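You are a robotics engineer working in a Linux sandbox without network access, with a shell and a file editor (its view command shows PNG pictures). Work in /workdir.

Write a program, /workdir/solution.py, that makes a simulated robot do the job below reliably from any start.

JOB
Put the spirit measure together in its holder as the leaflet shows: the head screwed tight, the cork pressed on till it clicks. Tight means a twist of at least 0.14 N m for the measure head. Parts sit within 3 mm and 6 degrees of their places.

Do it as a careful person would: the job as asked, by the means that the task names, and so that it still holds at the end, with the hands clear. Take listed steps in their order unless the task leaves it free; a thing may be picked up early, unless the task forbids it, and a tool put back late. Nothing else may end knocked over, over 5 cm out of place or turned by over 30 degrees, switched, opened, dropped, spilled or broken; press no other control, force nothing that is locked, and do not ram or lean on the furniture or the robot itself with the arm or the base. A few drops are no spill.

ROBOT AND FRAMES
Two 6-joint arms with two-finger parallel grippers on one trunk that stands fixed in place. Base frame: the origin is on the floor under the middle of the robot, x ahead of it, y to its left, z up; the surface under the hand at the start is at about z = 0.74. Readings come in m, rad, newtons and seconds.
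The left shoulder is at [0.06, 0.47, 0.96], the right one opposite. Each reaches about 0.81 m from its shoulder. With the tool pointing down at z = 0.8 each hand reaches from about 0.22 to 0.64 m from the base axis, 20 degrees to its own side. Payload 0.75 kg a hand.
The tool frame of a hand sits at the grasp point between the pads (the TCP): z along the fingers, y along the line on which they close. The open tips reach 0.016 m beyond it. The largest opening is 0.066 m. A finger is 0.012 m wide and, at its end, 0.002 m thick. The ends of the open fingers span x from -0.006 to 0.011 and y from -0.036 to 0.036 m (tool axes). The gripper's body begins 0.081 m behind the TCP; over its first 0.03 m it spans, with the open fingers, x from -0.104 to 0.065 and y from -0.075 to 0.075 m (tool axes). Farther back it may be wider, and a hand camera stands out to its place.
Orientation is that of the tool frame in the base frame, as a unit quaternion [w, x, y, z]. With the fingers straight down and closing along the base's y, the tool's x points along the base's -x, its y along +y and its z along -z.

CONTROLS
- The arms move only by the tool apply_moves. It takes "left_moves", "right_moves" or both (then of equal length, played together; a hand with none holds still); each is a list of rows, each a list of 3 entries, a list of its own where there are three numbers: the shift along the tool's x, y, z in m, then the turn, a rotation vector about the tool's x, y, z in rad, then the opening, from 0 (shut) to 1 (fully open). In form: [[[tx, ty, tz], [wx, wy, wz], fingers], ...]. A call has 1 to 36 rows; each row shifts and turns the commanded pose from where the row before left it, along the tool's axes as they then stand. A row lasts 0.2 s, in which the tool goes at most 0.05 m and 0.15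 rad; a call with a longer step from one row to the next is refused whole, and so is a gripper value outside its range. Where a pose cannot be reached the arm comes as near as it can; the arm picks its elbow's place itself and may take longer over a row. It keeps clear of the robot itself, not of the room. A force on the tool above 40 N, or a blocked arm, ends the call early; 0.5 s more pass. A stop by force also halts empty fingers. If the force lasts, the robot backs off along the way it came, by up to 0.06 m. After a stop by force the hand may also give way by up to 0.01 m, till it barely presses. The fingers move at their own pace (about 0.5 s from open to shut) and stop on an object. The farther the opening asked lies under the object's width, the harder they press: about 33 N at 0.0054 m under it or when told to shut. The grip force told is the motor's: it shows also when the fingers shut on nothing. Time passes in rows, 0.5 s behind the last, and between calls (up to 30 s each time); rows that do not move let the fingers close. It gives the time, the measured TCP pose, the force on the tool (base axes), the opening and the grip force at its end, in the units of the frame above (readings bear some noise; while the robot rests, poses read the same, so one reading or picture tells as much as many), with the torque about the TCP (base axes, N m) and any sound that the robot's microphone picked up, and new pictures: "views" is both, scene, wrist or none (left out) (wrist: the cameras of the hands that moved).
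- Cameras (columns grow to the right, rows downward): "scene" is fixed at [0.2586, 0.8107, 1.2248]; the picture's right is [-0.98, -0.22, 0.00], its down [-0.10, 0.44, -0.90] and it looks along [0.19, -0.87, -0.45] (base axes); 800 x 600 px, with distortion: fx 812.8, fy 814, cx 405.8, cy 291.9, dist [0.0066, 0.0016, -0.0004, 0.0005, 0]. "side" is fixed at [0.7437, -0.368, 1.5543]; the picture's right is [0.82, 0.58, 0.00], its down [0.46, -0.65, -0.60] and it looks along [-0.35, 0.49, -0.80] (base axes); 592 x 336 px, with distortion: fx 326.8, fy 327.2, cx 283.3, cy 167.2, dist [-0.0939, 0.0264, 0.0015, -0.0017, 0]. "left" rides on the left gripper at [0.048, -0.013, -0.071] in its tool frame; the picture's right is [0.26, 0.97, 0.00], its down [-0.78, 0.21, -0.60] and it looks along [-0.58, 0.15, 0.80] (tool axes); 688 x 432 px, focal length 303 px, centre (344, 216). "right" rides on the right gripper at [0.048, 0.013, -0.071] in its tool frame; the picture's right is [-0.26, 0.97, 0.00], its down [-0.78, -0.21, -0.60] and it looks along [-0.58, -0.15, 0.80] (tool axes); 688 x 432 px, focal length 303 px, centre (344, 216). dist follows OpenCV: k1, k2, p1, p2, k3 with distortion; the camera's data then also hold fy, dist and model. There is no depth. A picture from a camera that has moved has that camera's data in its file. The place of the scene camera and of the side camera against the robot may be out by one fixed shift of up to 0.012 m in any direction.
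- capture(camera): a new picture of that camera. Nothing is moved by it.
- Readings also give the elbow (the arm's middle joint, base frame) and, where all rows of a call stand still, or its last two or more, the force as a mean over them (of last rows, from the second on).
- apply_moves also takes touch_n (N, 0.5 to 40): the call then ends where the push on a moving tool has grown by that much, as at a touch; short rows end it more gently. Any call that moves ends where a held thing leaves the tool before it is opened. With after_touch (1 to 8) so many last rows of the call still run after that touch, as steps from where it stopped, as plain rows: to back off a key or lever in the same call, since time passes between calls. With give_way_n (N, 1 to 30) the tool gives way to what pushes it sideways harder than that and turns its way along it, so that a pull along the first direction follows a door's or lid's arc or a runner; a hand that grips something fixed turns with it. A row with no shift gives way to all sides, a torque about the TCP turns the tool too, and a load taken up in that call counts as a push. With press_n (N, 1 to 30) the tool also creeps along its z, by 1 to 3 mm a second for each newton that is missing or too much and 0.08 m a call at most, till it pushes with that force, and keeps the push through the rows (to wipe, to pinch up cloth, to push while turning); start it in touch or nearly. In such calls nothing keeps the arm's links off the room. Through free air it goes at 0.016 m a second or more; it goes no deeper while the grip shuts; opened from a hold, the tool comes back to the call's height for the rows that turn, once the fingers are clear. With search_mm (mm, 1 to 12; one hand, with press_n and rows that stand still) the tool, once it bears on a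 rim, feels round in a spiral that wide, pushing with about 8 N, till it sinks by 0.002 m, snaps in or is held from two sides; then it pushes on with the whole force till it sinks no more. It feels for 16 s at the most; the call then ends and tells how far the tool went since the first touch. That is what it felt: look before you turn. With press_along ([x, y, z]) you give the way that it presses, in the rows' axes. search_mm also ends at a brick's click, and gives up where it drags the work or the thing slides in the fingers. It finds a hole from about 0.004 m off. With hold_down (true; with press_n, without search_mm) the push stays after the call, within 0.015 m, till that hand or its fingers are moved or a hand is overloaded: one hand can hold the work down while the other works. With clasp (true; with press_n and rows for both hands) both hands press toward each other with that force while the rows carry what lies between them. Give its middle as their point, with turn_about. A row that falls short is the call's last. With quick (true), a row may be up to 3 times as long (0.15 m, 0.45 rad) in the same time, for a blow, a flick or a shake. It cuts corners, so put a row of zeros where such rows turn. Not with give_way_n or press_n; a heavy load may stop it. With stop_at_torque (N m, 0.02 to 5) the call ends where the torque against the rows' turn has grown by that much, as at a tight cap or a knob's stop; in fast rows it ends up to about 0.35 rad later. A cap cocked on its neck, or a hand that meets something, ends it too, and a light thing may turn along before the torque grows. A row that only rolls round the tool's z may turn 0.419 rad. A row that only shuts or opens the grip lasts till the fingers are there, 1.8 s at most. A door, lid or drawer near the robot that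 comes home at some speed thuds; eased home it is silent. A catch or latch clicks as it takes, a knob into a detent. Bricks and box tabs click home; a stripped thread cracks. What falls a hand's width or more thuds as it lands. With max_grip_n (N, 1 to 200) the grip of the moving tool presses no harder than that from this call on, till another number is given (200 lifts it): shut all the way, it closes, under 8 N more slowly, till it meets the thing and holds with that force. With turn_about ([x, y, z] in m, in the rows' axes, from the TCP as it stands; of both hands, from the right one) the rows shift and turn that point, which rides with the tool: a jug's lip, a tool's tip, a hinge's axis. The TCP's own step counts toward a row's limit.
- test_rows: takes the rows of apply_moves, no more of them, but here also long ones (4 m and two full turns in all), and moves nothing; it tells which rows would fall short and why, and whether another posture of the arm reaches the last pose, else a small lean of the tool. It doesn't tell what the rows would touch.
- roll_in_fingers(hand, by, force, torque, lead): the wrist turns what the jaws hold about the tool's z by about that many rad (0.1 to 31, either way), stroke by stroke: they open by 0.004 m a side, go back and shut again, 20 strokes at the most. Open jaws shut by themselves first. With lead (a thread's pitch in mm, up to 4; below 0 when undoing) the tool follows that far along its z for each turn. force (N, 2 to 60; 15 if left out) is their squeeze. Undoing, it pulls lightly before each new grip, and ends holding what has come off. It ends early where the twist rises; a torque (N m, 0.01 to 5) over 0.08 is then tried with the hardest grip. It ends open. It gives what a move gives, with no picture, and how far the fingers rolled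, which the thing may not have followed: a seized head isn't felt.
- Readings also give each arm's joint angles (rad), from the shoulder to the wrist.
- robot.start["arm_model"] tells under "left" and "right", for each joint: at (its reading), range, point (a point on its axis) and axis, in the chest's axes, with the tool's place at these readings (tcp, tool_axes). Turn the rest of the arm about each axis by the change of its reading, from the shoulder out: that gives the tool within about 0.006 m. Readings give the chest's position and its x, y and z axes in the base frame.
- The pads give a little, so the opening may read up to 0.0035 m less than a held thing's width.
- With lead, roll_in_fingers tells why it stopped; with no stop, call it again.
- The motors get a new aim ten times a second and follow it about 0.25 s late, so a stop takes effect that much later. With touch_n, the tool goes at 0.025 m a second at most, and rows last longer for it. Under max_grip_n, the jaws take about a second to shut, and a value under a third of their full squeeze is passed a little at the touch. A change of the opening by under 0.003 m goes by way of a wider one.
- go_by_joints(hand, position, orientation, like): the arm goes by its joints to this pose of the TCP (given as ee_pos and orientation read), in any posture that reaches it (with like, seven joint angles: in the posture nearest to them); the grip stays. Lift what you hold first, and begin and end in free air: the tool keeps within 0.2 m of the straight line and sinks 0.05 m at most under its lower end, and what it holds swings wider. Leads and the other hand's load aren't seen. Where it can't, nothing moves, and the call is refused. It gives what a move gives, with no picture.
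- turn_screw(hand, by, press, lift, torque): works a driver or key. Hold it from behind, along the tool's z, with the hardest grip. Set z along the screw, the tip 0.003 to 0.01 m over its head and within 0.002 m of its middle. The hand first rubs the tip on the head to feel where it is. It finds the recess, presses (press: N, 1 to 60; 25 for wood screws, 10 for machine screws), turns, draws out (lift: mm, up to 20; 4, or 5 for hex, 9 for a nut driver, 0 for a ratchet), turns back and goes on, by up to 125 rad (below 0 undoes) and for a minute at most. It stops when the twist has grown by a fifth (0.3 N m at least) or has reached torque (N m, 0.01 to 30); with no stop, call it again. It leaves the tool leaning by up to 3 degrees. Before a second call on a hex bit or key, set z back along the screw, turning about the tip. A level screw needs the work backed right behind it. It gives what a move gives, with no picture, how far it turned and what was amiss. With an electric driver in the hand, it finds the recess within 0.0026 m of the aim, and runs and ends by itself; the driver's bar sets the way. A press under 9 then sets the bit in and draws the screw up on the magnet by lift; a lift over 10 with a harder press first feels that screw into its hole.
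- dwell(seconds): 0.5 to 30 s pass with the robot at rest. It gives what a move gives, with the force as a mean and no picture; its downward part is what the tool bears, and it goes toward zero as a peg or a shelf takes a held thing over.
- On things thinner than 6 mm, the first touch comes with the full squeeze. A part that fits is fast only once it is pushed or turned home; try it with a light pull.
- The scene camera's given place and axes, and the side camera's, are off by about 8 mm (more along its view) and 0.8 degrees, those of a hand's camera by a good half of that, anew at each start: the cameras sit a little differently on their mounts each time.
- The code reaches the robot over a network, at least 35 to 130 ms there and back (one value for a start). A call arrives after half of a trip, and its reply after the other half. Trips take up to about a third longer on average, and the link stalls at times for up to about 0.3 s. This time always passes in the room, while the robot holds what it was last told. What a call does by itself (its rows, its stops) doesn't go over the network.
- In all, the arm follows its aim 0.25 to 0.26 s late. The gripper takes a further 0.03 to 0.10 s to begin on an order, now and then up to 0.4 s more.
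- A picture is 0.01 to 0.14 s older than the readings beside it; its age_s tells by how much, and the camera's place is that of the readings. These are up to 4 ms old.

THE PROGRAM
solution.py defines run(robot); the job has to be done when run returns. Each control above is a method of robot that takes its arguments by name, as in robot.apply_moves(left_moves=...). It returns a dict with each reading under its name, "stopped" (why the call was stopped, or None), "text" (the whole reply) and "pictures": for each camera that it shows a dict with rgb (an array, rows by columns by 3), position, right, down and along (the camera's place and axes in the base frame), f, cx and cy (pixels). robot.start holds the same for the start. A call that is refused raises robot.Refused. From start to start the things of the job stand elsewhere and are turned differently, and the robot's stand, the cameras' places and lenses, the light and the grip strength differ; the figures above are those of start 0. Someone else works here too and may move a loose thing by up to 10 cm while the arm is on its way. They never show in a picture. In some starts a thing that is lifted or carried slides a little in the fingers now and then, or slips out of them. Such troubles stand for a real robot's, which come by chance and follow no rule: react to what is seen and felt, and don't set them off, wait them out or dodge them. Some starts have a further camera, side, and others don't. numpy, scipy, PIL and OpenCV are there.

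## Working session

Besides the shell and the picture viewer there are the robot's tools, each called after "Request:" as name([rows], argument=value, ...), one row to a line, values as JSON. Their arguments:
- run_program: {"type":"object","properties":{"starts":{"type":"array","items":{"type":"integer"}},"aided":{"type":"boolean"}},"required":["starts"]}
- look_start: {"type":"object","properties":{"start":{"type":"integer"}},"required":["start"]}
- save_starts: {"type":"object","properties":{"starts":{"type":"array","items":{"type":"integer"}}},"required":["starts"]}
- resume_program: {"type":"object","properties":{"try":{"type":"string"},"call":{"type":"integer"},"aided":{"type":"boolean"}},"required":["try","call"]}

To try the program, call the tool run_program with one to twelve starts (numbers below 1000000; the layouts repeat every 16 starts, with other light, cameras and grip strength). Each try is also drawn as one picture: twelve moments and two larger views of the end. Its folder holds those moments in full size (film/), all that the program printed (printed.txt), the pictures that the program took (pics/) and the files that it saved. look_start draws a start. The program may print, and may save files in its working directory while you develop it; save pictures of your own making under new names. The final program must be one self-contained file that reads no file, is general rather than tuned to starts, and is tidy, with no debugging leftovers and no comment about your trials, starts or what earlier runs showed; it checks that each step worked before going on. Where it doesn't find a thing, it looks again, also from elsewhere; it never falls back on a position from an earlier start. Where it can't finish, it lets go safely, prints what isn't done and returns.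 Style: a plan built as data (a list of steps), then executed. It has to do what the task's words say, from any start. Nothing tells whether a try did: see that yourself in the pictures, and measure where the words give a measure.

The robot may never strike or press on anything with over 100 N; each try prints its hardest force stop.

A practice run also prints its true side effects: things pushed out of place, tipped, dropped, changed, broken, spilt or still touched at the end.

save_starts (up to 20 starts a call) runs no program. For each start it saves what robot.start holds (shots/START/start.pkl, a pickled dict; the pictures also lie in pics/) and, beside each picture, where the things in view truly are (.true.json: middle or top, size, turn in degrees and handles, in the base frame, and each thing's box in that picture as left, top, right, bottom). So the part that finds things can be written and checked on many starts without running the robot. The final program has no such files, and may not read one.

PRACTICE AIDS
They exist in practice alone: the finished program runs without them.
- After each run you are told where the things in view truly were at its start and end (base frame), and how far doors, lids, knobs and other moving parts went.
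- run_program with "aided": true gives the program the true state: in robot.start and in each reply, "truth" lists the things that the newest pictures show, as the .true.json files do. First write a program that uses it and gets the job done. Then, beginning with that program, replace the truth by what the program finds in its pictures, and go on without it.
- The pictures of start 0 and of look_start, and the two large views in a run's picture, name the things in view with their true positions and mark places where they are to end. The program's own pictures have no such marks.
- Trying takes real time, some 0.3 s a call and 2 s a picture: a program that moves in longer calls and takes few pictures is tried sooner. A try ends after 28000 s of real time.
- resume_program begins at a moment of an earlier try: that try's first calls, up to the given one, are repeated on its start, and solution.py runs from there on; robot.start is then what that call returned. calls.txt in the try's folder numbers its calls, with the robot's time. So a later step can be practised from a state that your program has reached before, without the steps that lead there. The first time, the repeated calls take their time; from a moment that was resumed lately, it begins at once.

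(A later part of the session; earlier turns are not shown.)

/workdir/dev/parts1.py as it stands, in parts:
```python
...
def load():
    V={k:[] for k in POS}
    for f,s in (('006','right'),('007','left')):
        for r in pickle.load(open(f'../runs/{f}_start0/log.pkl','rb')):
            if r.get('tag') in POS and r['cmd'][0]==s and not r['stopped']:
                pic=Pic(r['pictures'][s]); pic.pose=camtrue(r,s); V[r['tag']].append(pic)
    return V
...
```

View /workdir/pics/a.png

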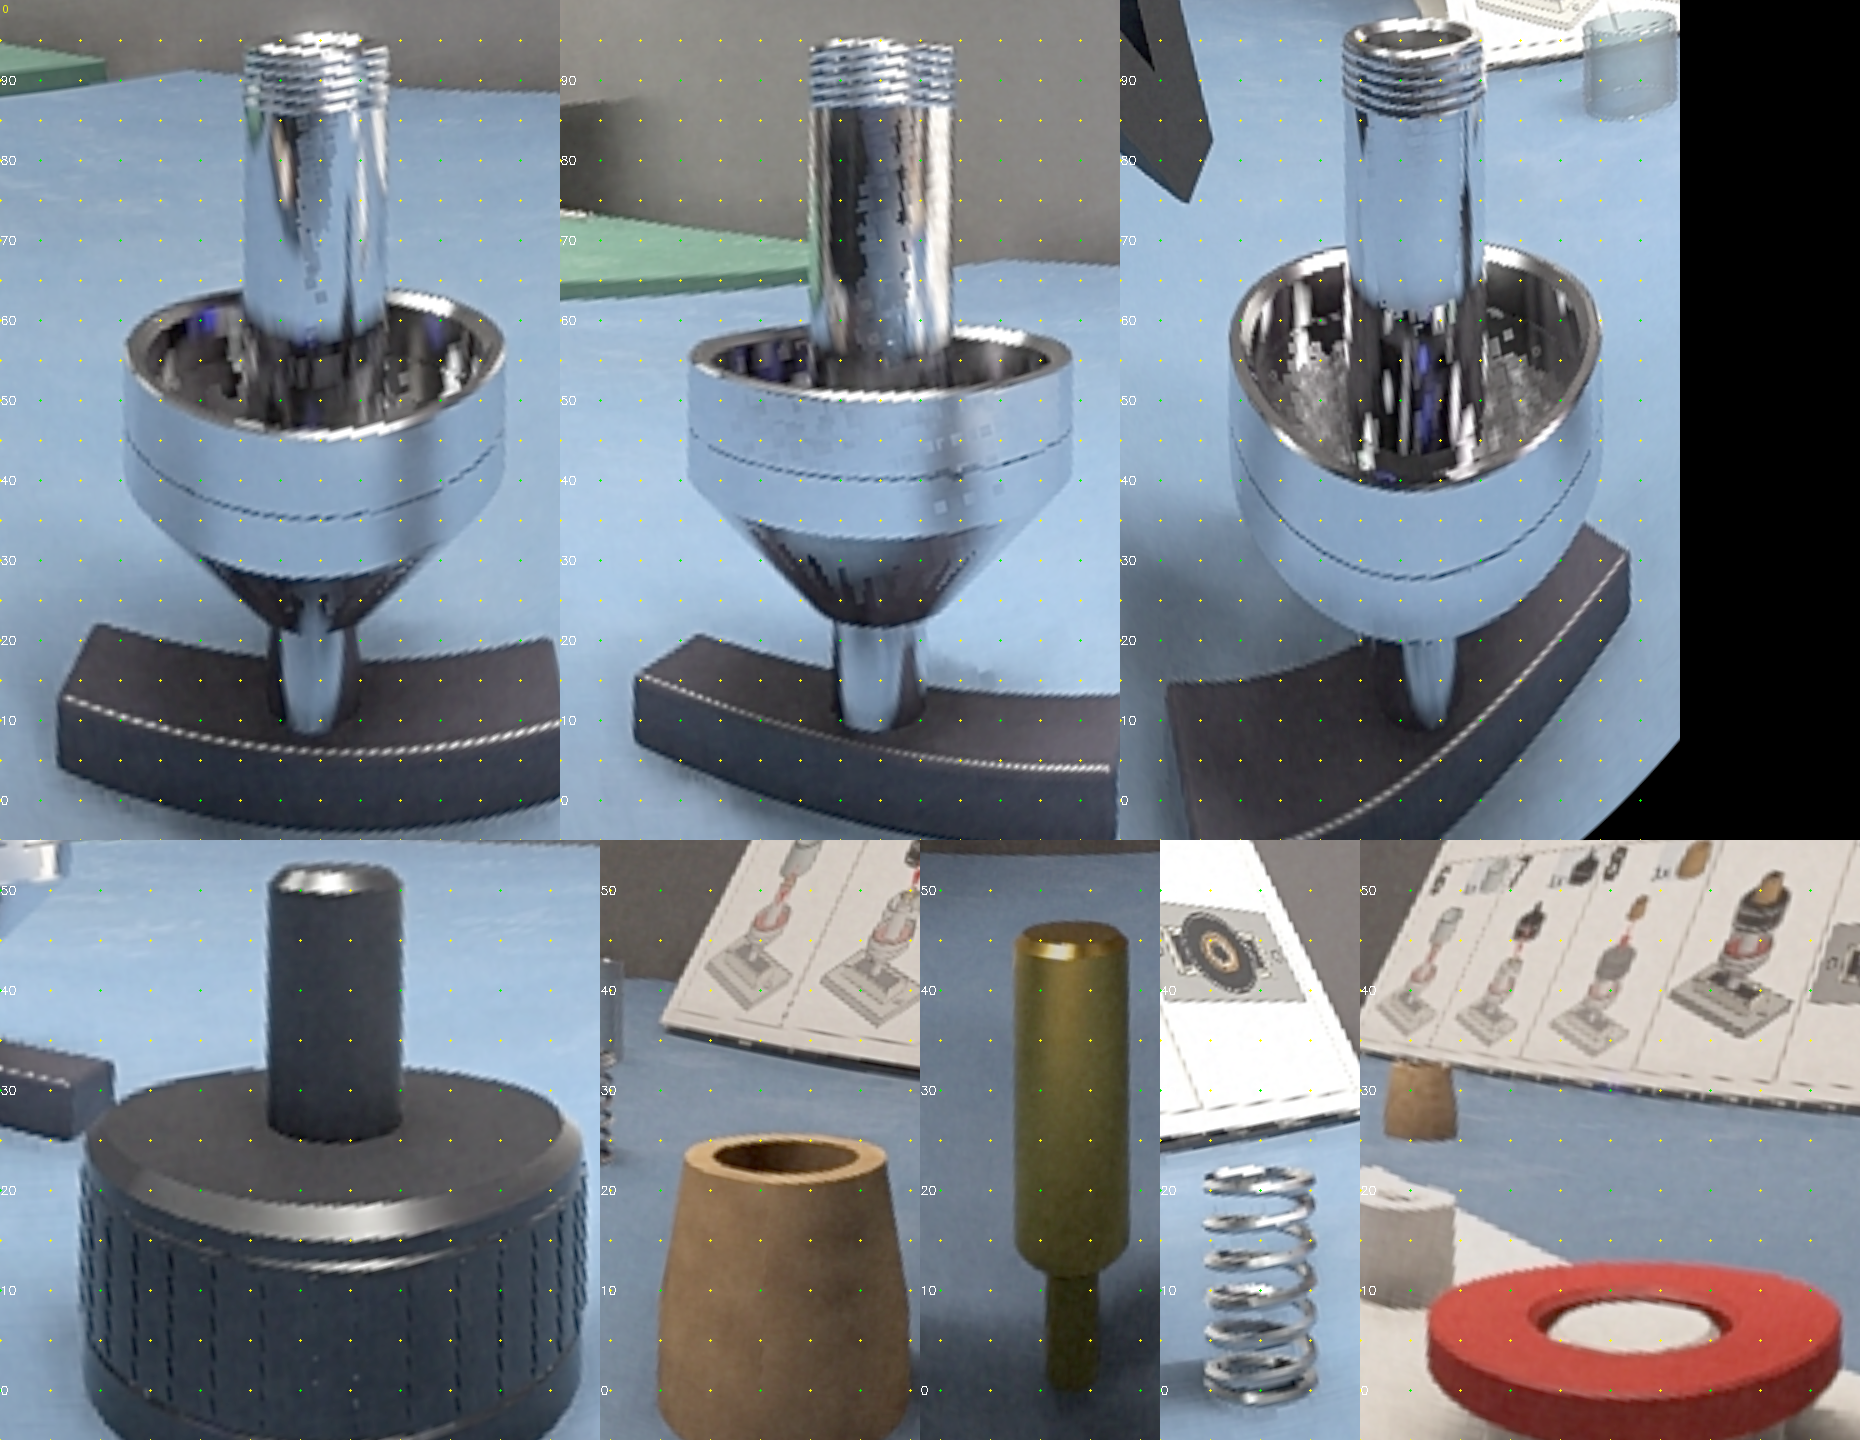

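```bash
cd /workdir; ls -la . dev runs shots/0 shots/0/pics; wc -l dev/*.py; cat dev/kin.py dev/arm0.py
```

```text
.:
total 32
drwxr-xr-x  7 agent agent 4096 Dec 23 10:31 .
drwxr-xr-x 22 root  root  4096 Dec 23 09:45 ..
drwxr-xr-x  3 agent agent 4096 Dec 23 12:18 dev
drwxr-xr-x  2 agent agent 4096 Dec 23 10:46 pics
drwxr-xr-x  8 agent agent 4096 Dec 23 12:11 runs
drwxr-xr-x 18 agent agent 4096 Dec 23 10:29 shots
-rw-r--r--  1 agent agent 1793 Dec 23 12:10 solution.py
drwxr-xr-x  3 agent agent 4096 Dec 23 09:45 start0

dev:
total 53164
drwxr-xr-x 3 agent agent     4096 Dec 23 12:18 .
drwxr-xr-x 7 agent agent     4096 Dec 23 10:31 ..
drwxr-xr-x 2 agent agent     4096 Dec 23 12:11 __pycache__
-rw-r--r-- 1 agent agent     2627 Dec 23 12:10 arm0.py
-rw-r--r-- 1 agent agent     4642 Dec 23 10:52 ba.py
-rw-r--r-- 1 agent agent    68084 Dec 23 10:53 ba1.pkl
-rw-r--r-- 1 agent agent     1848 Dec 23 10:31 base.py
-rw-r--r-- 1 agent agent     1068 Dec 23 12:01 cal0.pkl
-rw-r--r-- 1 agent agent     1090 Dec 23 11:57 fric.py
-rw-r--r-- 1 agent agent 54258642 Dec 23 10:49 hold1.pkl
-rw-r--r-- 1 agent agent     1757 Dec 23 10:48 hold1.py
-rw-r--r-- 1 agent agent     9884 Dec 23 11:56 hold2.pkl
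-rw-r--r-- 1 agent agent     1080 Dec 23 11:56 hold2.py
-rw-r--r-- 1 agent agent      307 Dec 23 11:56 kf.py
-rw-r--r-- 1 agent agent     1893 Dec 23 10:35 kin.py
-rw-r--r-- 1 agent agent      591 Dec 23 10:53 kinfit.pkl
-rw-r--r-- 1 agent agent     1933 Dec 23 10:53 kinfit.py
-rw-r--r-- 1 agent agent     1723 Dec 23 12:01 kinfit2.py
-rw-r--r-- 1 agent agent     1063 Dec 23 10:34 mont.py
-rw-r--r-- 1 agent agent     1883 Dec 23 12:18 parts1.py
-rw-r--r-- 1 agent agent      927 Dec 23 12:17 plot.py
-rw-r--r-- 1 agent agent     1265 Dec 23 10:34 rect.py
-rw-r--r-- 1 agent agent     2183 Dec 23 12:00 regauge.py
-rw-r--r-- 1 agent agent     7546 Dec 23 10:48 vis0.py
-rw-r--r-- 1 agent agent     1564 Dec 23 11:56 vote.py

runs:
total 32
drwxr-xr-x 8 agent agent 4096 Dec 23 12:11 .
drwxr-xr-x 7 agent agent 4096 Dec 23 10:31 ..
drwxr-xr-x 3 agent agent 4096 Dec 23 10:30 002_start14
drwxr-xr-x 4 agent agent 4096 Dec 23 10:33 003_start0
drwxr-xr-x 4 agent agent 4096 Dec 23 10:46 004_start0
drwxr-xr-x 4 agent agent 4096 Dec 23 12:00 005_start0
drwxr-xr-x 4 agent agent 4096 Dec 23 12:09 006_start0
drwxr-xr-x 4 agent agent 4096 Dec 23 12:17 007_start0

shots/0:
total 3748
drwxr-xr-x  3 agent agent    4096 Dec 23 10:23 .
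drwxr-xr-x 18 agent agent    4096 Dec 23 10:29 ..
drwxr-xr-x  2 agent agent    4096 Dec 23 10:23 pics
-rw-r--r--  1 agent agent 3825324 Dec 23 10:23 start.pkl

shots/0/pics:
total 1888
drwxr-xr-x 2 agent agent   4096 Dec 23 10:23 .
drwxr-xr-x 3 agent agent   4096 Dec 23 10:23 ..
-rw-r--r-- 1 agent agent    195 Jan  1  1970 000_left.json
-rw-r--r-- 1 agent agent 410364 Jan  1  1970 000_left.png
-rw-r--r-- 1 agent agent   1319 Jan  1  1970 000_left.true.json
-rw-r--r-- 1 agent agent    199 Jan  1  1970 000_right.json
-rw-r--r-- 1 agent agent 429575 Jan  1  1970 000_right.png
-rw-r--r-- 1 agent agent   1352 Jan  1  1970 000_right.true.json
-rw-r--r-- 1 agent agent    275 Jan  1  1970 000_scene.json
-rw-r--r-- 1 agent agent 758871 Jan  1  1970 000_scene.png
-rw-r--r-- 1 agent agent   1413 Jan  1  1970 000_scene.true.json
-rw-r--r-- 1 agent agent    274 Jan  1  1970 000_side.json
-rw-r--r-- 1 agent agent 285031 Jan  1  1970 000_side.png
-rw-r--r-- 1 agent agent   1413 Jan  1  1970 000_side.true.json
   41 dev/arm0.py
   71 dev/ba.py
   34 dev/base.py
   19 dev/fric.py
   26 dev/hold1.py
   15 dev/hold2.py
    6 dev/kf.py
   34 dev/kin.py
   32 dev/kinfit.py
   21 dev/kinfit2.py
   16 dev/mont.py
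   27 dev/parts1.py
   12 dev/plot.py
   24 dev/rect.py
   30 dev/regauge.py
  112 dev/vis0.py
   26 dev/vote.py
  546 total
import numpy as np
from scipy.spatial.transform import Rotation as Rot
np.set_printoptions(precision=4, suppress=True, linewidth=200)
def rx(a): c,s=np.cos(a),np.sin(a); return np.array([[1,0,0],[0,c,-s],[0,s,c]])
def ry(a): c,s=np.cos(a),np.sin(a); return np.array([[c,0,s],[0,1,0],[-s,0,c]])
def rz(a): c,s=np.cos(a),np.sin(a); return np.array([[c,-s,0],[s,c,0],[0,0,1]])
def qmat(q): return Rot.from_quat([q[1],q[2],q[3],q[0]]).as_matrix()
def rv(R): return Rot.from_matrix(R).as_rotvec()
def mat(v): return Rot.from_rotvec(v).as_matrix()
SG={'left':np.array([-1,1,1,-1,1,-1.]),'right':np.ones(6)}
SH={'left':np.array([0.06,0.47,0.96]),'right':np.array([0.06,-0.47,0.96])}
UP=np.array([0.05955,0,0.3]); L2=0.3; L3=0.1997
def joints(r,side): return np.delete(np.array(r[side+'_joint angles']),2)*SG[side]
def fk(q,side,full=False):
    R1=rz(q[0]); R2=R1@ry(q[1]); e=SH[side]+R2@UP
    R3=R2@ry(q[2]); w=e+R3[:,2]*L2
    R4=R3@rz(q[3]); R5=R4@ry(q[4]); R=R5@rz(q[5]); p=w+R[:,2]*L3
    if not full: return p,R
    ax=np.array([R1[:,2],R1[:,1],R1[:,1],R3[:,2],R4[:,1],R[:,2]]); pt=np.array([SH[side],SH[side],e,w,w,w])
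    J=np.vstack([np.cross(ax,p-pt).T,ax.T])
    return p,R,J,e,w
def ik(p,R,side):
    w=p-R[:,2]*L3-SH[side]; q0=np.arctan2(w[1],w[0]); d=np.linalg.norm(w)
    L1=np.linalg.norm(UP); a0=np.arctan2(UP[0],UP[2])
    c=(d*d-L1*L1-L2*L2)/(2*L1*L2)
    if abs(c)>1: return None
    b=np.arccos(c); q1=np.arctan2(np.hypot(w[0],w[1]),w[2])-np.arctan2(L2*np.sin(b),L1+L2*np.cos(b))-a0; q2=b+a0
    M=(rz(q0)@ry(q1+q2)).T@R
    q4=np.arccos(np.clip(M[2,2],-1,1)); q3=np.arctan2(M[1,2],M[0,2]); q5=np.arctan2(M[2,1],-M[2,0])
    if abs(q3)>np.pi/2:
        q4=-q4; q3-=np.sign(q3)*np.pi; q5-=np.sign(q5)*np.pi
    return np.array([q0,q1,q2,q3,q4,q5])
def tool(az,tilt): return rz(az)@ry(np.pi-tilt)
def radial(p,side): d=np.asarray(p)[:2]-SH[side][:2]; return np.arctan2(d[1],d[0])
import pickle
from kin import *
LOG=[]
class Arm:
    def __init__(s, robot, side, quiet=False):
        s.robot, s.side, s.quiet = robot, side, quiet
        s.take(robot.start); s.cp, s.cR = s.p.copy(), s.R.copy(); s.g = min(1,s.w/0.066)
    def take(s, r):
        s.r=r; s.p=np.array(r[s.side+'_ee_pos']); s.R=qmat(r[s.side+'_orientation']); s.w=r[s.side+'_grip_width']; s.F=np.array(r[s.side+'_contact_force'])
        s.q=joints(r,s.side)
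    def play(s, poses, g=None, **kw):
        g=s.g if g is None else g; rows=[]
        for p,R in poses:
            rows.append([list(s.cR.T@(p-s.cp)), list(rv(s.cR.T@R)), g]); s.cp,s.cR=p.copy(),R.copy()
        while len(rows)>36:
            s.robot.apply_moves(**{s.side+'_moves': rows[:36]}); rows=rows[36:]
        r=s.robot.apply_moves(**{s.side+'_moves': rows}, **kw); s.g=g; s.take(r)
        if r['stopped'] or 'out of reach' in r['text']: print('RESYNC',r['stopped']); s.cp,s.cR=s.p.copy(),s.R.copy()
        odd=[l for l in r['text'].split('\n') if not l.startswith(('left_','right_','chest','time','stops so','hardest','left joints','right joints'))]
        if not s.quiet or odd: print(s.side,'t',r['time'],'cmd',s.cp,'err mm',np.round((s.p-s.cp)*1e3,1),'rot',np.round(np.degrees(rv(s.R@s.cR.T)),1),'F',s.F,'w',s.w,r['stopped'],odd)
        LOG.append(dict(r, cmd=(s.side,s.cp.copy(),s.cR.copy())))
        return r
    def go(s, p=None, R=None, g=None, step=0.03, hold=0, **kw):
        p=s.cp if p is None else np.array(p,float); R=s.cR if R is None else R
        q=ik(p,R,s.side)
        if q is None or q[2]<0.4: print('unreachable',p); return None
        w=rv(s.cR.T@R); n=max(1,int(np.ceil(max(np.linalg.norm(p-s.cp)/step, np.linalg.norm(w)/0.13))))
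        return s.play([(s.cp+(p-s.cp)*k/n, s.cR@mat(w*k/n)) for k in range(1,n+1)]+[(p,R)]*hold, g, **kw)
    def goj(s, p, R, g=None, hold=0, **kw):
        q1=ik(np.array(p,float),R,s.side); q0=ik(s.cp,s.cR,s.side)
        if q1 is None or q1[2]<0.4: print('unreachable',p); return None
        for n in range(1,80):
            P=[fk(q0+(q1-q0)*k/n,s.side) for k in range(n+1)]
            if all(np.linalg.norm(a[0]-b[0])<0.04 and np.linalg.norm(rv(a[1].T@b[1]))<0.14 for a,b in zip(P,P[1:])): break
        return s.play(P[1:]+P[-1:]*hold,g,**kw)
    def look(s, target, az, tilt, dist, g=None, lift=0.0):
        R=tool(az,tilt); cam=np.array([0.048,-0.013 if s.side=='left' else 0.013,-0.071])
        d=np.array([-0.58+lift,0.15 if s.side=='left' else -0.15,0.80]); d/=np.linalg.norm(d)
        p=np.array(target)-R@(cam+d*dist)
        return p,R
def dump(): pickle.dump(LOG,open('log.pkl','wb'))
```

```bash
cd /workdir; cat dev/vis0.py dev/regauge.py dev/parts1.py dev/mont.py
```

```text
import cv2
from kin import *
def T(R=None,p=(0,0,0)):
    M=np.eye(4); M[:3,3]=p
    if R is not None: M[:3,:3]=R
    return M
def inv(M): return T(M[:3,:3].T,-M[:3,:3].T@M[:3,3])
def tw(x): return T(cv2.Rodrigues(np.array(x[3:6],float))[0],x[:3])
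def untw(M): return np.r_[M[:3,3],rv(M[:3,:3])]
def ap(M,P): return P@M[:3,:3].T+M[:3,3]
def cam_pose(pic):
    U,_,V=np.linalg.svd(np.array([pic['right'],pic['down'],pic['along']]).T); return T(U@V,pic['position'])
def sample(img,uv):
    sh=uv.shape[:-1]; n=int(np.prod(sh)); w=1024; m=np.zeros((max(1,-(-n//w))*w,2),np.float32); m[:n]=uv.reshape(-1,2)
    return cv2.remap(img,m.reshape(-1,w,2),None,cv2.INTER_LINEAR).reshape((-1,)+img.shape[2:])[:n].reshape(sh+img.shape[2:])
class Pic:
    def __init__(s,pic):
        s.rgb=np.ascontiguousarray(pic['rgb']); s.K=np.array([[pic['f'],0,pic['cx']-0.5],[0,pic.get('fy',pic['f']),pic['cy']-0.5],[0,0,1]]); s.f=pic['f']
        if 'dist' in pic: s.rgb=cv2.undistort(s.rgb,s.K,np.array(pic['dist'],float))
        s.pose=cam_pose(pic); s.h,s.w=s.rgb.shape[:2]
        g=cv2.GaussianBlur(s.rgb.astype(np.float32),(0,0),0.7)
        s.gx=cv2.Sobel(g,-1,1,0,scale=1/8); s.gy=cv2.Sobel(g,-1,0,1,scale=1/8)
        s.free=np.ones((s.h,s.w),np.float32); s._o={}
    def px(s,P): return P[...,:2]/np.maximum(P[...,2:],1e-3)*s.K[[0,1],[0,1]]+s.K[:2,2]
    def orient(s,blur):
        if blur not in s._o:
            a=(s.gx**2-s.gy**2).sum(2); b=2*(s.gx*s.gy).sum(2); m=np.hypot(a,b)
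            s._o[blur]=cv2.GaussianBlur(np.dstack([a,b])*(s.free/(m+60))[...,None],(0,0),blur)
        return s._o[blur]
class Shape:
    def __init__(s,profile=(),rings=(),sides=(),lines=(),faces=()):
        pr=np.array(profile,float).reshape(-1,2)*1e-3; s.cones=np.c_[pr[:-1],pr[1:]]
        s.rings=np.array(rings,float).reshape(-1,2)*1e-3; s.sides=np.array(sides,float).reshape(-1,4)*1e-3
        s.lines=np.array(lines,float).reshape(-1,2,3)*1e-3; s.faces=np.array(faces,float).reshape(-1,3,3)*1e-3
    def outline(s,eye,step):
        segs=list(s.lines); d=np.hypot(eye[0],eye[1]); a=np.arctan2(eye[1],eye[0]); P=[];D=[];I=[]
        for r0,z0,r1,z1 in s.sides:
            c=(r0+(r1-r0)*(eye[2]-z0)/(z1-z0))/max(d,1e-9)
            for b in (-1,1):
                u=a+b*np.arccos(np.clip(c,-1,1)); segs.append(np.array([[r0*np.cos(u),r0*np.sin(u),z0],[r1*np.cos(u),r1*np.sin(u),z1]]) if abs(c)<1 else None)
        for i,sg in enumerate(segs):
            if sg is None: continue
            v=sg[1]-sg[0]; l=np.linalg.norm(v); n=max(1,int(round(l/step)))
            P.append(sg[0]+np.outer((np.arange(n)+.5)/n,v)); D.append(np.tile(v/l,(n,1))); I.append(np.full(n,i))
        for i,(r,z) in enumerate(s.rings):
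            n=max(8,int(2*np.pi*r/step)); u=a+np.arange(n)*2*np.pi/n
            P.append(np.c_[r*np.cos(u),r*np.sin(u),np.full(n,z)]); D.append(np.c_[-np.sin(u),np.cos(u),0*u]); I.append(np.full(n,len(segs)+i))
        return np.vstack(P),np.vstack(D),np.concatenate(I)
    def hides(s,P,eye,gap=6e-4):
        V=eye-P; V=V/np.linalg.norm(V,axis=1,keepdims=True); far=np.linalg.norm(eye-P,axis=1); out=np.zeros(len(P),bool)
        with np.errstate(all='ignore'):
            for r0,z0,r1,z1 in s.cones:
                if abs(z1-z0)<1e-6:
                    t=(z0-P[:,2])/V[:,2]; r=np.hypot(*(P[:,:2]+t[:,None]*V[:,:2]).T)
                    out|=(t>gap)&(t<far)&(r>min(r0,r1))&(r<max(r0,r1)); continue
                k=(r1-r0)/(z1-z0); r=r0+k*(P[:,2]-z0)
                a=V[:,0]**2+V[:,1]**2-(k*V[:,2])**2; b=(P[:,:2]*V[:,:2]).sum(1)-r*k*V[:,2]; c=(P[:,:2]**2).sum(1)-r*r
                for sg in (-1,1):
                    t=(-b+sg*np.sqrt(b*b-a*c))/a; z=P[:,2]+t*V[:,2]; out|=(t>gap)&(t<far)&(z>min(z0,z1))&(z<max(z0,z1))
            for o,a,b in s.faces:
                M=np.linalg.inv(np.array([a-o,b-o,np.cross(a-o,b-o)])); p=(P-o)@M; v=V@M; t=-p[:,2]/v[:,2]; h=p[:,:2]+t[:,None]*v[:,:2]
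                out|=(t>gap)&(t<far)&(h>0).all(1)&(h<1).all(1)
        return out
def rect(a,b,z): c=[(-a,-b,z),(a,-b,z),(a,b,z),(-a,b,z)]; return [(c[i],c[(i+1)%4]) for i in range(4)]
def posts(a,b,z0,z1): return [(p[:2]+(z0,),p[:2]+(z1,)) for p,_ in rect(a,b,0)]
def walls(a,b,z0,z1): return [(p,q,p[:2]+(z1,)) for p,q in rect(a,b,z0)]
def lid(a,b,z): return [((-a,-b,z),(a,-b,z),(-a,b,z))]
def circle(x,y,z,r,n=10): c=[(x+r*np.cos(u),y+r*np.sin(u),z) for u in np.arange(n+1)*2*np.pi/n]; return list(zip(c,c[1:]))
def visible(pic,shape,M,others=(),spacing=4):
    eye=inv(M)[:3,3]; P,D,I=shape.outline(eye,spacing*np.linalg.norm(eye)/pic.f)
    C=ap(M,P); uv=pic.px(C); ok=(C[:,2]>0.02)&~shape.hides(P,eye)&(uv>3).all(1)&(uv[:,0]<pic.w-4)&(uv[:,1]<pic.h-4)
    ok&=sample(pic.free,uv)>0.9
    for o,Mo in others: ok&=~o.hides(ap(inv(Mo),C),inv(Mo)[:3,3])
    t=pic.px(ap(M,P+D*1e-4))-uv; n=np.c_[-t[:,1],t[:,0]]/(np.linalg.norm(t,axis=1,keepdims=True)+1e-12)
    return P[ok],uv[ok],n[ok],I[ok]
def edges(pic,uv,n,reach):
    d=np.arange(-reach-1,reach+1.01,0.5); t=np.c_[n[:,1],-n[:,0]]
    q=uv[:,None,None]+d[None,:,None,None]*n[:,None,None]+np.array([-1.2,0,1.2])[None,None,:,None]*t[:,None,None]
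    gx,gy=sample(pic.gx,q).mean(2),sample(pic.gy,q).mean(2)
    a=np.linalg.norm(gx*n[:,None,:1]+gy*n[:,None,1:],axis=2); b=np.linalg.norm(gx*t[:,None,:1]+gy*t[:,None,1:],axis=2)
    m=a[:,1:-1]; peak=(m>=a[:,:-2])&(m>a[:,2:])&(m>2*b[:,1:-1])
    sc=peak*m*m/(m*m+16)*np.exp(-0.5*(d[1:-1]/(0.6*reach))**2); k=sc.argmax(1); i=np.arange(len(k))
    l,c,r=a[i,k],a[i,k+1],a[i,k+2]
    return d[k+1]+0.25*(l-r)/np.minimum(l-2*c+r,-1e-6)*(sc[i,k]>0), (sc[i,k]>0)*c*c/(c*c+16)
def slide(pic,uv,n,reach,blur=1.5,step=2):
    g=np.arange(-reach,reach+.1,step); S=np.stack(np.meshgrid(g,g),-1).reshape(-1,2)
    o=np.c_[n[:,0]**2-n[:,1]**2,2*n[:,0]*n[:,1]]
    sc=(sample(pic.orient(blur),uv[None]+S[:,None])*o).sum(2).mean(1); k=sc.argmax(); return S[k],sc[k]
def fit(x,sigma,sights,reaches,x0=None):
    """sights(x) -> list of (pic, shape, object-to-camera, others)"""
    x=np.array(x,float); x0=x.copy() if x0 is None else x0; Wp=np.diag(1/np.asarray(sigma)**2)
    for reach in reaches:
        S=sights(x); dS=[sights(x+np.eye(len(x))[k]*1e-5) for k in range(len(x))]; Js=[];ds=[];ws=[]
        for i,(pic,shape,M,others) in enumerate(S):
            P,uv,n,_=visible(pic,shape,M,others)
            if not len(P): Js.append(np.zeros((0,len(x)))); ds.append(np.zeros(0)); ws.append(np.zeros(0)); continue
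            d,w=edges(pic,uv,n,reach)
            Js.append(np.stack([((pic.px(ap(s[i][2],P))-uv)*n).sum(1)/1e-5 for s in dS],1)); ds.append(d); ws.append(w)
        J,d,w=np.vstack(Js),np.concatenate(ds),np.concatenate(ws); dx=np.zeros(len(x)); c=max(0.5,reach/4)
        for _ in range(4):
            u=w/(1+((d-J@dx)/c)**2)/c**2*0.25; H=J.T@(J*u[:,None])+Wp; dx=np.linalg.solve(H,J.T@(u*d)-Wp@(x-x0))
        x+=dx
    return x,np.linalg.inv(H),[float((w*(abs(d-J@dx)<0.8)).mean()) if len(d) else 0 for J,d,w in zip(Js,ds,ws)]
def draw(pic,items,zoom=3,pad=15,size=None):
    U=[visible(pic,sh,M,o,spacing=2.5)[1] for sh,M,o in items]; A=np.vstack(U)
    if not len(A): A=np.array([[0,0],[pic.w,pic.h]])
    lo=np.maximum(A.min(0)-pad,0).astype(int); hi=np.minimum(A.max(0)+pad,[pic.w,pic.h]).astype(int)
    if size: zoom=size/max(hi-lo)
    im=cv2.resize(pic.rgb[lo[1]:hi[1],lo[0]:hi[0]],None,fx=zoom,fy=zoom,interpolation=cv2.INTER_CUBIC)
    for k,u in enumerate(U):
        for p in (u-lo+.5)*zoom-.5: cv2.circle(im,(int(p[0]*16),int(p[1]*16)),14,[(0,255,0),(255,0,255),(255,255,0),(0,255,255)][k%4],-1,cv2.LINE_AA,4)
    return im
from vis0 import *
import pickle
from scipy.optimize import least_squares

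def holder():
    return Shape(lines=rect(28.7,53.7,7.6)+rect(14.5,37.5,20)+rect(14.5,37.5,8)+posts(14.5,37.5,8,20)+rect(9.5,32.5,18)+rect(9.5,32.5,8),
      faces=lid(28.7,53.7,7.6)+walls(14.5,37.5,8,20)+walls(11.5,34.5,8,20)+walls(9.5,32.5,8,18))
def readq(r,side):
    q=joints(r,side); p0=np.array(r[side+'_ee_pos']); R0=qmat(r[side+'_orientation']); e0=np.array(r[side+'_elbow'])
    p,R,J,e,w=fk(q,side,True); Je=np.zeros((3,6)); Je[:,:2]=np.cross(J[3:,:2].T,e-SH[side]).T
    A=np.vstack([np.eye(6)/5e-4,J[:3]/7e-5,J[3:]/8e-4,Je/2e-4]); b=np.r_[np.zeros(6),(p0-p)/7e-5,rv(R0@R.T)/8e-4,(e0-e)/2e-4]
    return q+np.linalg.lstsq(A,b,rcond=None)[0]
def cam0(r,side,y):
    q=readq(r,side); p0,R0=fk(q,side); p1,R1=fk(q+y[:6],side); return T(R1,p1)@inv(T(R0,p0))@cam_pose(r['pictures'][side])@tw(y[6:12])
if __name__=='__main__':
    pics=[]; res=pickle.load(open('hold1.pkl','rb')); poses,H=pickle.load(open('hold2.pkl','rb'))
    for (side,r,m,M,q),P in zip(res,poses):
        pic=Pic(r['pictures'][side]); pic.free=1-m.astype(np.float32); pic.pose=P; pics.append(pic)
    sh=holder(); x,C,q=fit(np.zeros(6),[.02]*3+[.1]*3,lambda x:[(p,sh,inv(p.pose)@H@tw(x),()) for p in pics],[4,3,2,2,2]); H=H@tw(x); print(x,np.mean(q))
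    for s in ('left','right'):
        Mt=np.array([untw(inv(T(*fk(readq(r,s),s)[::-1]))@cam_pose(r['pictures'][s])) for side,r,*_ in res if side==s]); print(s,Mt.mean(0),Mt.std(0)*1e3)
    def f(x):
        out=[]
        for (side,r,*_),P in zip(res,poses):
            A=cam0(r,side,x[4:16] if side=='left' else x[16:28]); B=inv(H)@P; B[:3,3]*=1+x[3]; B=T(rz(x[2]),[x[0],x[1],0.74])@B
            out.append(np.r_[(B[:3,3]-A[:3,3])*1e3,np.degrees(rv(B[:3,:3]@A[:3,:3].T))*5])
        return np.r_[np.ravel(out),x[4:]/np.tile([.05]*6+[.006]*3+[.01]*3,2)*0.5]
    F=least_squares(f,np.r_[0.487,0.08,np.zeros(26)],loss='soft_l1'); x=F.x; print(np.sqrt((F.fun[:360].reshape(-1,6)**2).mean(0))/[1,1,1,5,5,5],x[:4])
    for y in (x[4:16],x[16:]): print(np.degrees(y[:6]),y[6:9]*1e3,np.degrees(y[9:]))
    pickle.dump({'left':x[4:16],'right':x[16:],'H':x[:3]},open('cal0.pkl','wb'))
from regauge import *
from mont import mont
CAL=pickle.load(open('/workdir/dev/cal0.pkl','rb'))
def tooltrue(r,side):
    y=CAL[side]; p,R=fk(readq(r,side)+y[:6],side); return T(None,SH[side])@tw(y[18:24])@T(None,-SH[side])@T(R,p)
def camtrue(r,side): return tooltrue(r,side)@CAL['Mt'][side]@tw(CAL[side][6:12])
POS={'body':(0.409,0.341,.74),'head':(0.389,0.236,.74),'chamber':(0.614,0.22,.74),'spring':(0.558,0.085,.74),'cork':(0.536,-.01,.74),'plunger':(0.582,-.217,.74),'seal':(0.395,-.237,.758)}
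def load():
    V={k:[] for k in POS}
    for f,s in (('006','right'),('007','left')):
        for r in pickle.load(open(f'../runs/{f}_start0/log.pkl','rb')):
            if r.get('tag') in POS and r['cmd'][0]==s and not r['stopped']:
                pic=Pic(r['pictures'][s]); pic.pose=camtrue(r,s); V[r['tag']].append(pic)
    return V
def side(pic,c,R,z0,z1,k):
    M=inv(pic.pose)@T(None,c); eye=inv(M)[:3,3]; d=np.hypot(*eye[:2]); a=np.arctan2(eye[1],eye[0])
    r,z=np.meshgrid(np.arange(-R,R,1/k)*1e-3,np.arange(z1,z0,-1/k)*1e-3); u=a+np.arccos(r/d)
    im=sample(pic.rgb,pic.px(ap(M,np.stack([r*np.cos(u),r*np.sin(u),z],-1)))).copy(); im=(255*(im/255)**0.7).astype(np.uint8)
    for x in range(-R//5*5,R,5):
        for y in range(z0//5*5,z1,5): cv2.circle(im,(int((x+R)*k),int((z1-y)*k)),1,(0,255,0) if x%10==0 and y%10==0 else (255,255,0),-1)
    for y in range(0,z1,10): cv2.putText(im,str(y),(0,int((z1-y)*k)+4),0,.4,(255,255,255))
    return im
if __name__=='__main__':
    V=load()
    A=np.hstack([side(V['body'][i],POS['body'],35,-5,100,8) for i in (3,5,7)])
    B=np.hstack([side(V[n][i],POS[n],R,-5,55,10) for n,i,R in (('head',2,30),('cork',2,16),('plunger',1,12),('spring',3,10),('seal',2,25))])
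    W=np.zeros((A.shape[0]+B.shape[0],max(A.shape[1],B.shape[1]),3),np.uint8); W[:A.shape[0],:A.shape[1]]=A; W[A.shape[0]:,:B.shape[1]]=B; mont([W],'../pics/a.png',1)
import sys
from PIL import Image, ImageDraw
def mont(files, out, cols=2, scale=1.0, crop=None):
    ims=[Image.open(f).convert('RGB') if isinstance(f,str) else Image.fromarray(f) for f in files]
    if crop: ims=[im.crop(crop) for im in ims]
    ims=[im.resize((int(im.width*scale),int(im.height*scale)),Image.LANCZOS) for im in ims]
    w=max(i.width for i in ims); h=max(i.height for i in ims)
    W=Image.new('RGB',(w*cols,h*((len(ims)+cols-1)//cols)))
    for k,(im,f) in enumerate(zip(ims,files)):
        W.paste(im,((k%cols)*w,(k//cols)*h))
        ImageDraw.Draw(W).text(((k%cols)*w+3,(k//cols)*h+3),f.split('/')[-1] if isinstance(f,str) else str(k),fill=(255,255,0))
    W.save(out)
if __name__=='__main__':
    import argparse
    a=argparse.ArgumentParser(); a.add_argument('f',nargs='+'); a.add_argument('-o',default='/workdir/pics/a.png'); a.add_argument('-c',type=int,default=2); a.add_argument('-s',type=float,default=1); a.add_argument('-r',default=None)
    a=a.parse_args(); mont(a.f,a.o,a.c,a.s,tuple(map(int,a.r.split(','))) if a.r else None)
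```

View /workdir/start0/pics/000_scene.png

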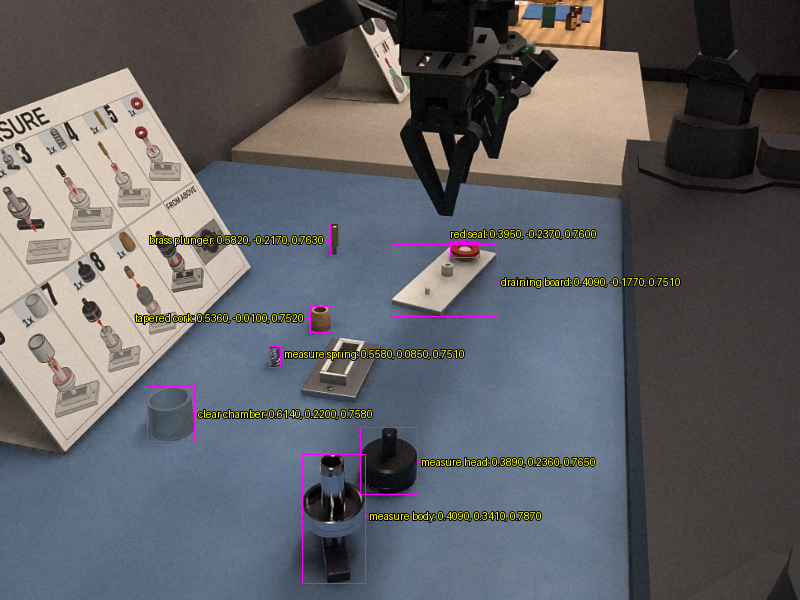

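```bash
cd /workdir; python dev/mont.py shots/0/pics/000_left.png shots/0/pics/000_right.png shots/3/pics/000_left.png shots/3/pics/000_right.png -o pics/a.png -c 2; python dev/mont.py $(for i in $(seq 0 15); do echo shots/$i/pics/000_scene.png; done) -o pics/b.png -c 4 -s 0.6; cat shots/0/pics/000_scene.true.json; python - <<'E'
import pickle,json,glob,numpy as np
for s in range(16):
    d={}
    for f in glob.glob(f'/workdir/shots/{s}/pics/*.true.json'):
        j=json.load(open(f))
        for t in (j if isinstance(j,list) else j['things']):
            d[t['name']]=t
    st=pickle.load(open(f'/workdir/shots/{s}/start.pkl','rb'))
    print(s,list(st['pictures']),st['left_ee_pos'],st['right_ee_pos'])
    print('   ',{k.split()[-1]:(v.get('middle') or v.get('top'))[:2]+[v.get('turn')] for k,v in d.items()})
E
```

```text
{"time_s": 0.0, "things": [{"name": "measure body", "centre": [0.409, 0.341, 0.787], "size": [0.064, 0.049, 0.094], "yaw": -67.0, "tilt": 0, "foot_top_z": [0.74, 0.834], "box": [302, 454, 365, 583]}, {"name": "measure spring", "centre": [0.558, 0.085, 0.751], "size": [0.012, 0.011, 0.022], "yaw": 25.0, "tilt": 0, "foot_top_z": [0.74, 0.762], "box": [269, 346, 280, 367]}, {"name": "brass plunger", "centre": [0.582, -0.217, 0.763], "size": [0.012, 0.012, 0.046], "yaw": -53.0, "tilt": 0, "foot_top_z": [0.74, 0.786], "box": [330, 223, 339, 255]}, {"name": "red seal", "centre": [0.395, -0.237, 0.76], "size": [0.042, 0.042, 0.005], "yaw": -103.0, "tilt": 0, "foot_top_z": [0.758, 0.763], "box": [450, 242, 479, 257]}, {"name": "clear chamber", "centre": [0.614, 0.22, 0.758], "size": [0.042, 0.042, 0.036], "yaw": -66.0, "tilt": 0, "foot_top_z": [0.74, 0.776], "box": [147, 386, 194, 441]}, {"name": "measure head", "centre": [0.389, 0.236, 0.765], "size": [0.051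, 0.051, 0.051], "yaw": 154.0, "tilt": 0, "foot_top_z": [0.74, 0.791], "box": [360, 427, 417, 494]}, {"name": "tapered cork", "centre": [0.536, -0.01, 0.752], "size": [0.025, 0.025, 0.024], "yaw": 179.0, "tilt": 0, "foot_top_z": [0.74, 0.764], "box": [310, 306, 331, 332]}, {"name": "draining board", "centre": [0.409, -0.177, 0.751], "size": [0.2, 0.07, 0.023], "yaw": -103.0, "tilt": 0, "foot_top_z": [0.74, 0.763], "box": [391, 244, 497, 316]}]}0 ['scene', 'right', 'left', 'side'] [0.3505, 0.2288, 1.0258] [0.3497, -0.0544, 0.9788]Traceback (most recent call last):
  File "<stdin>", line 10, in <module>
TypeError: 'NoneType' object is not subscriptable
```

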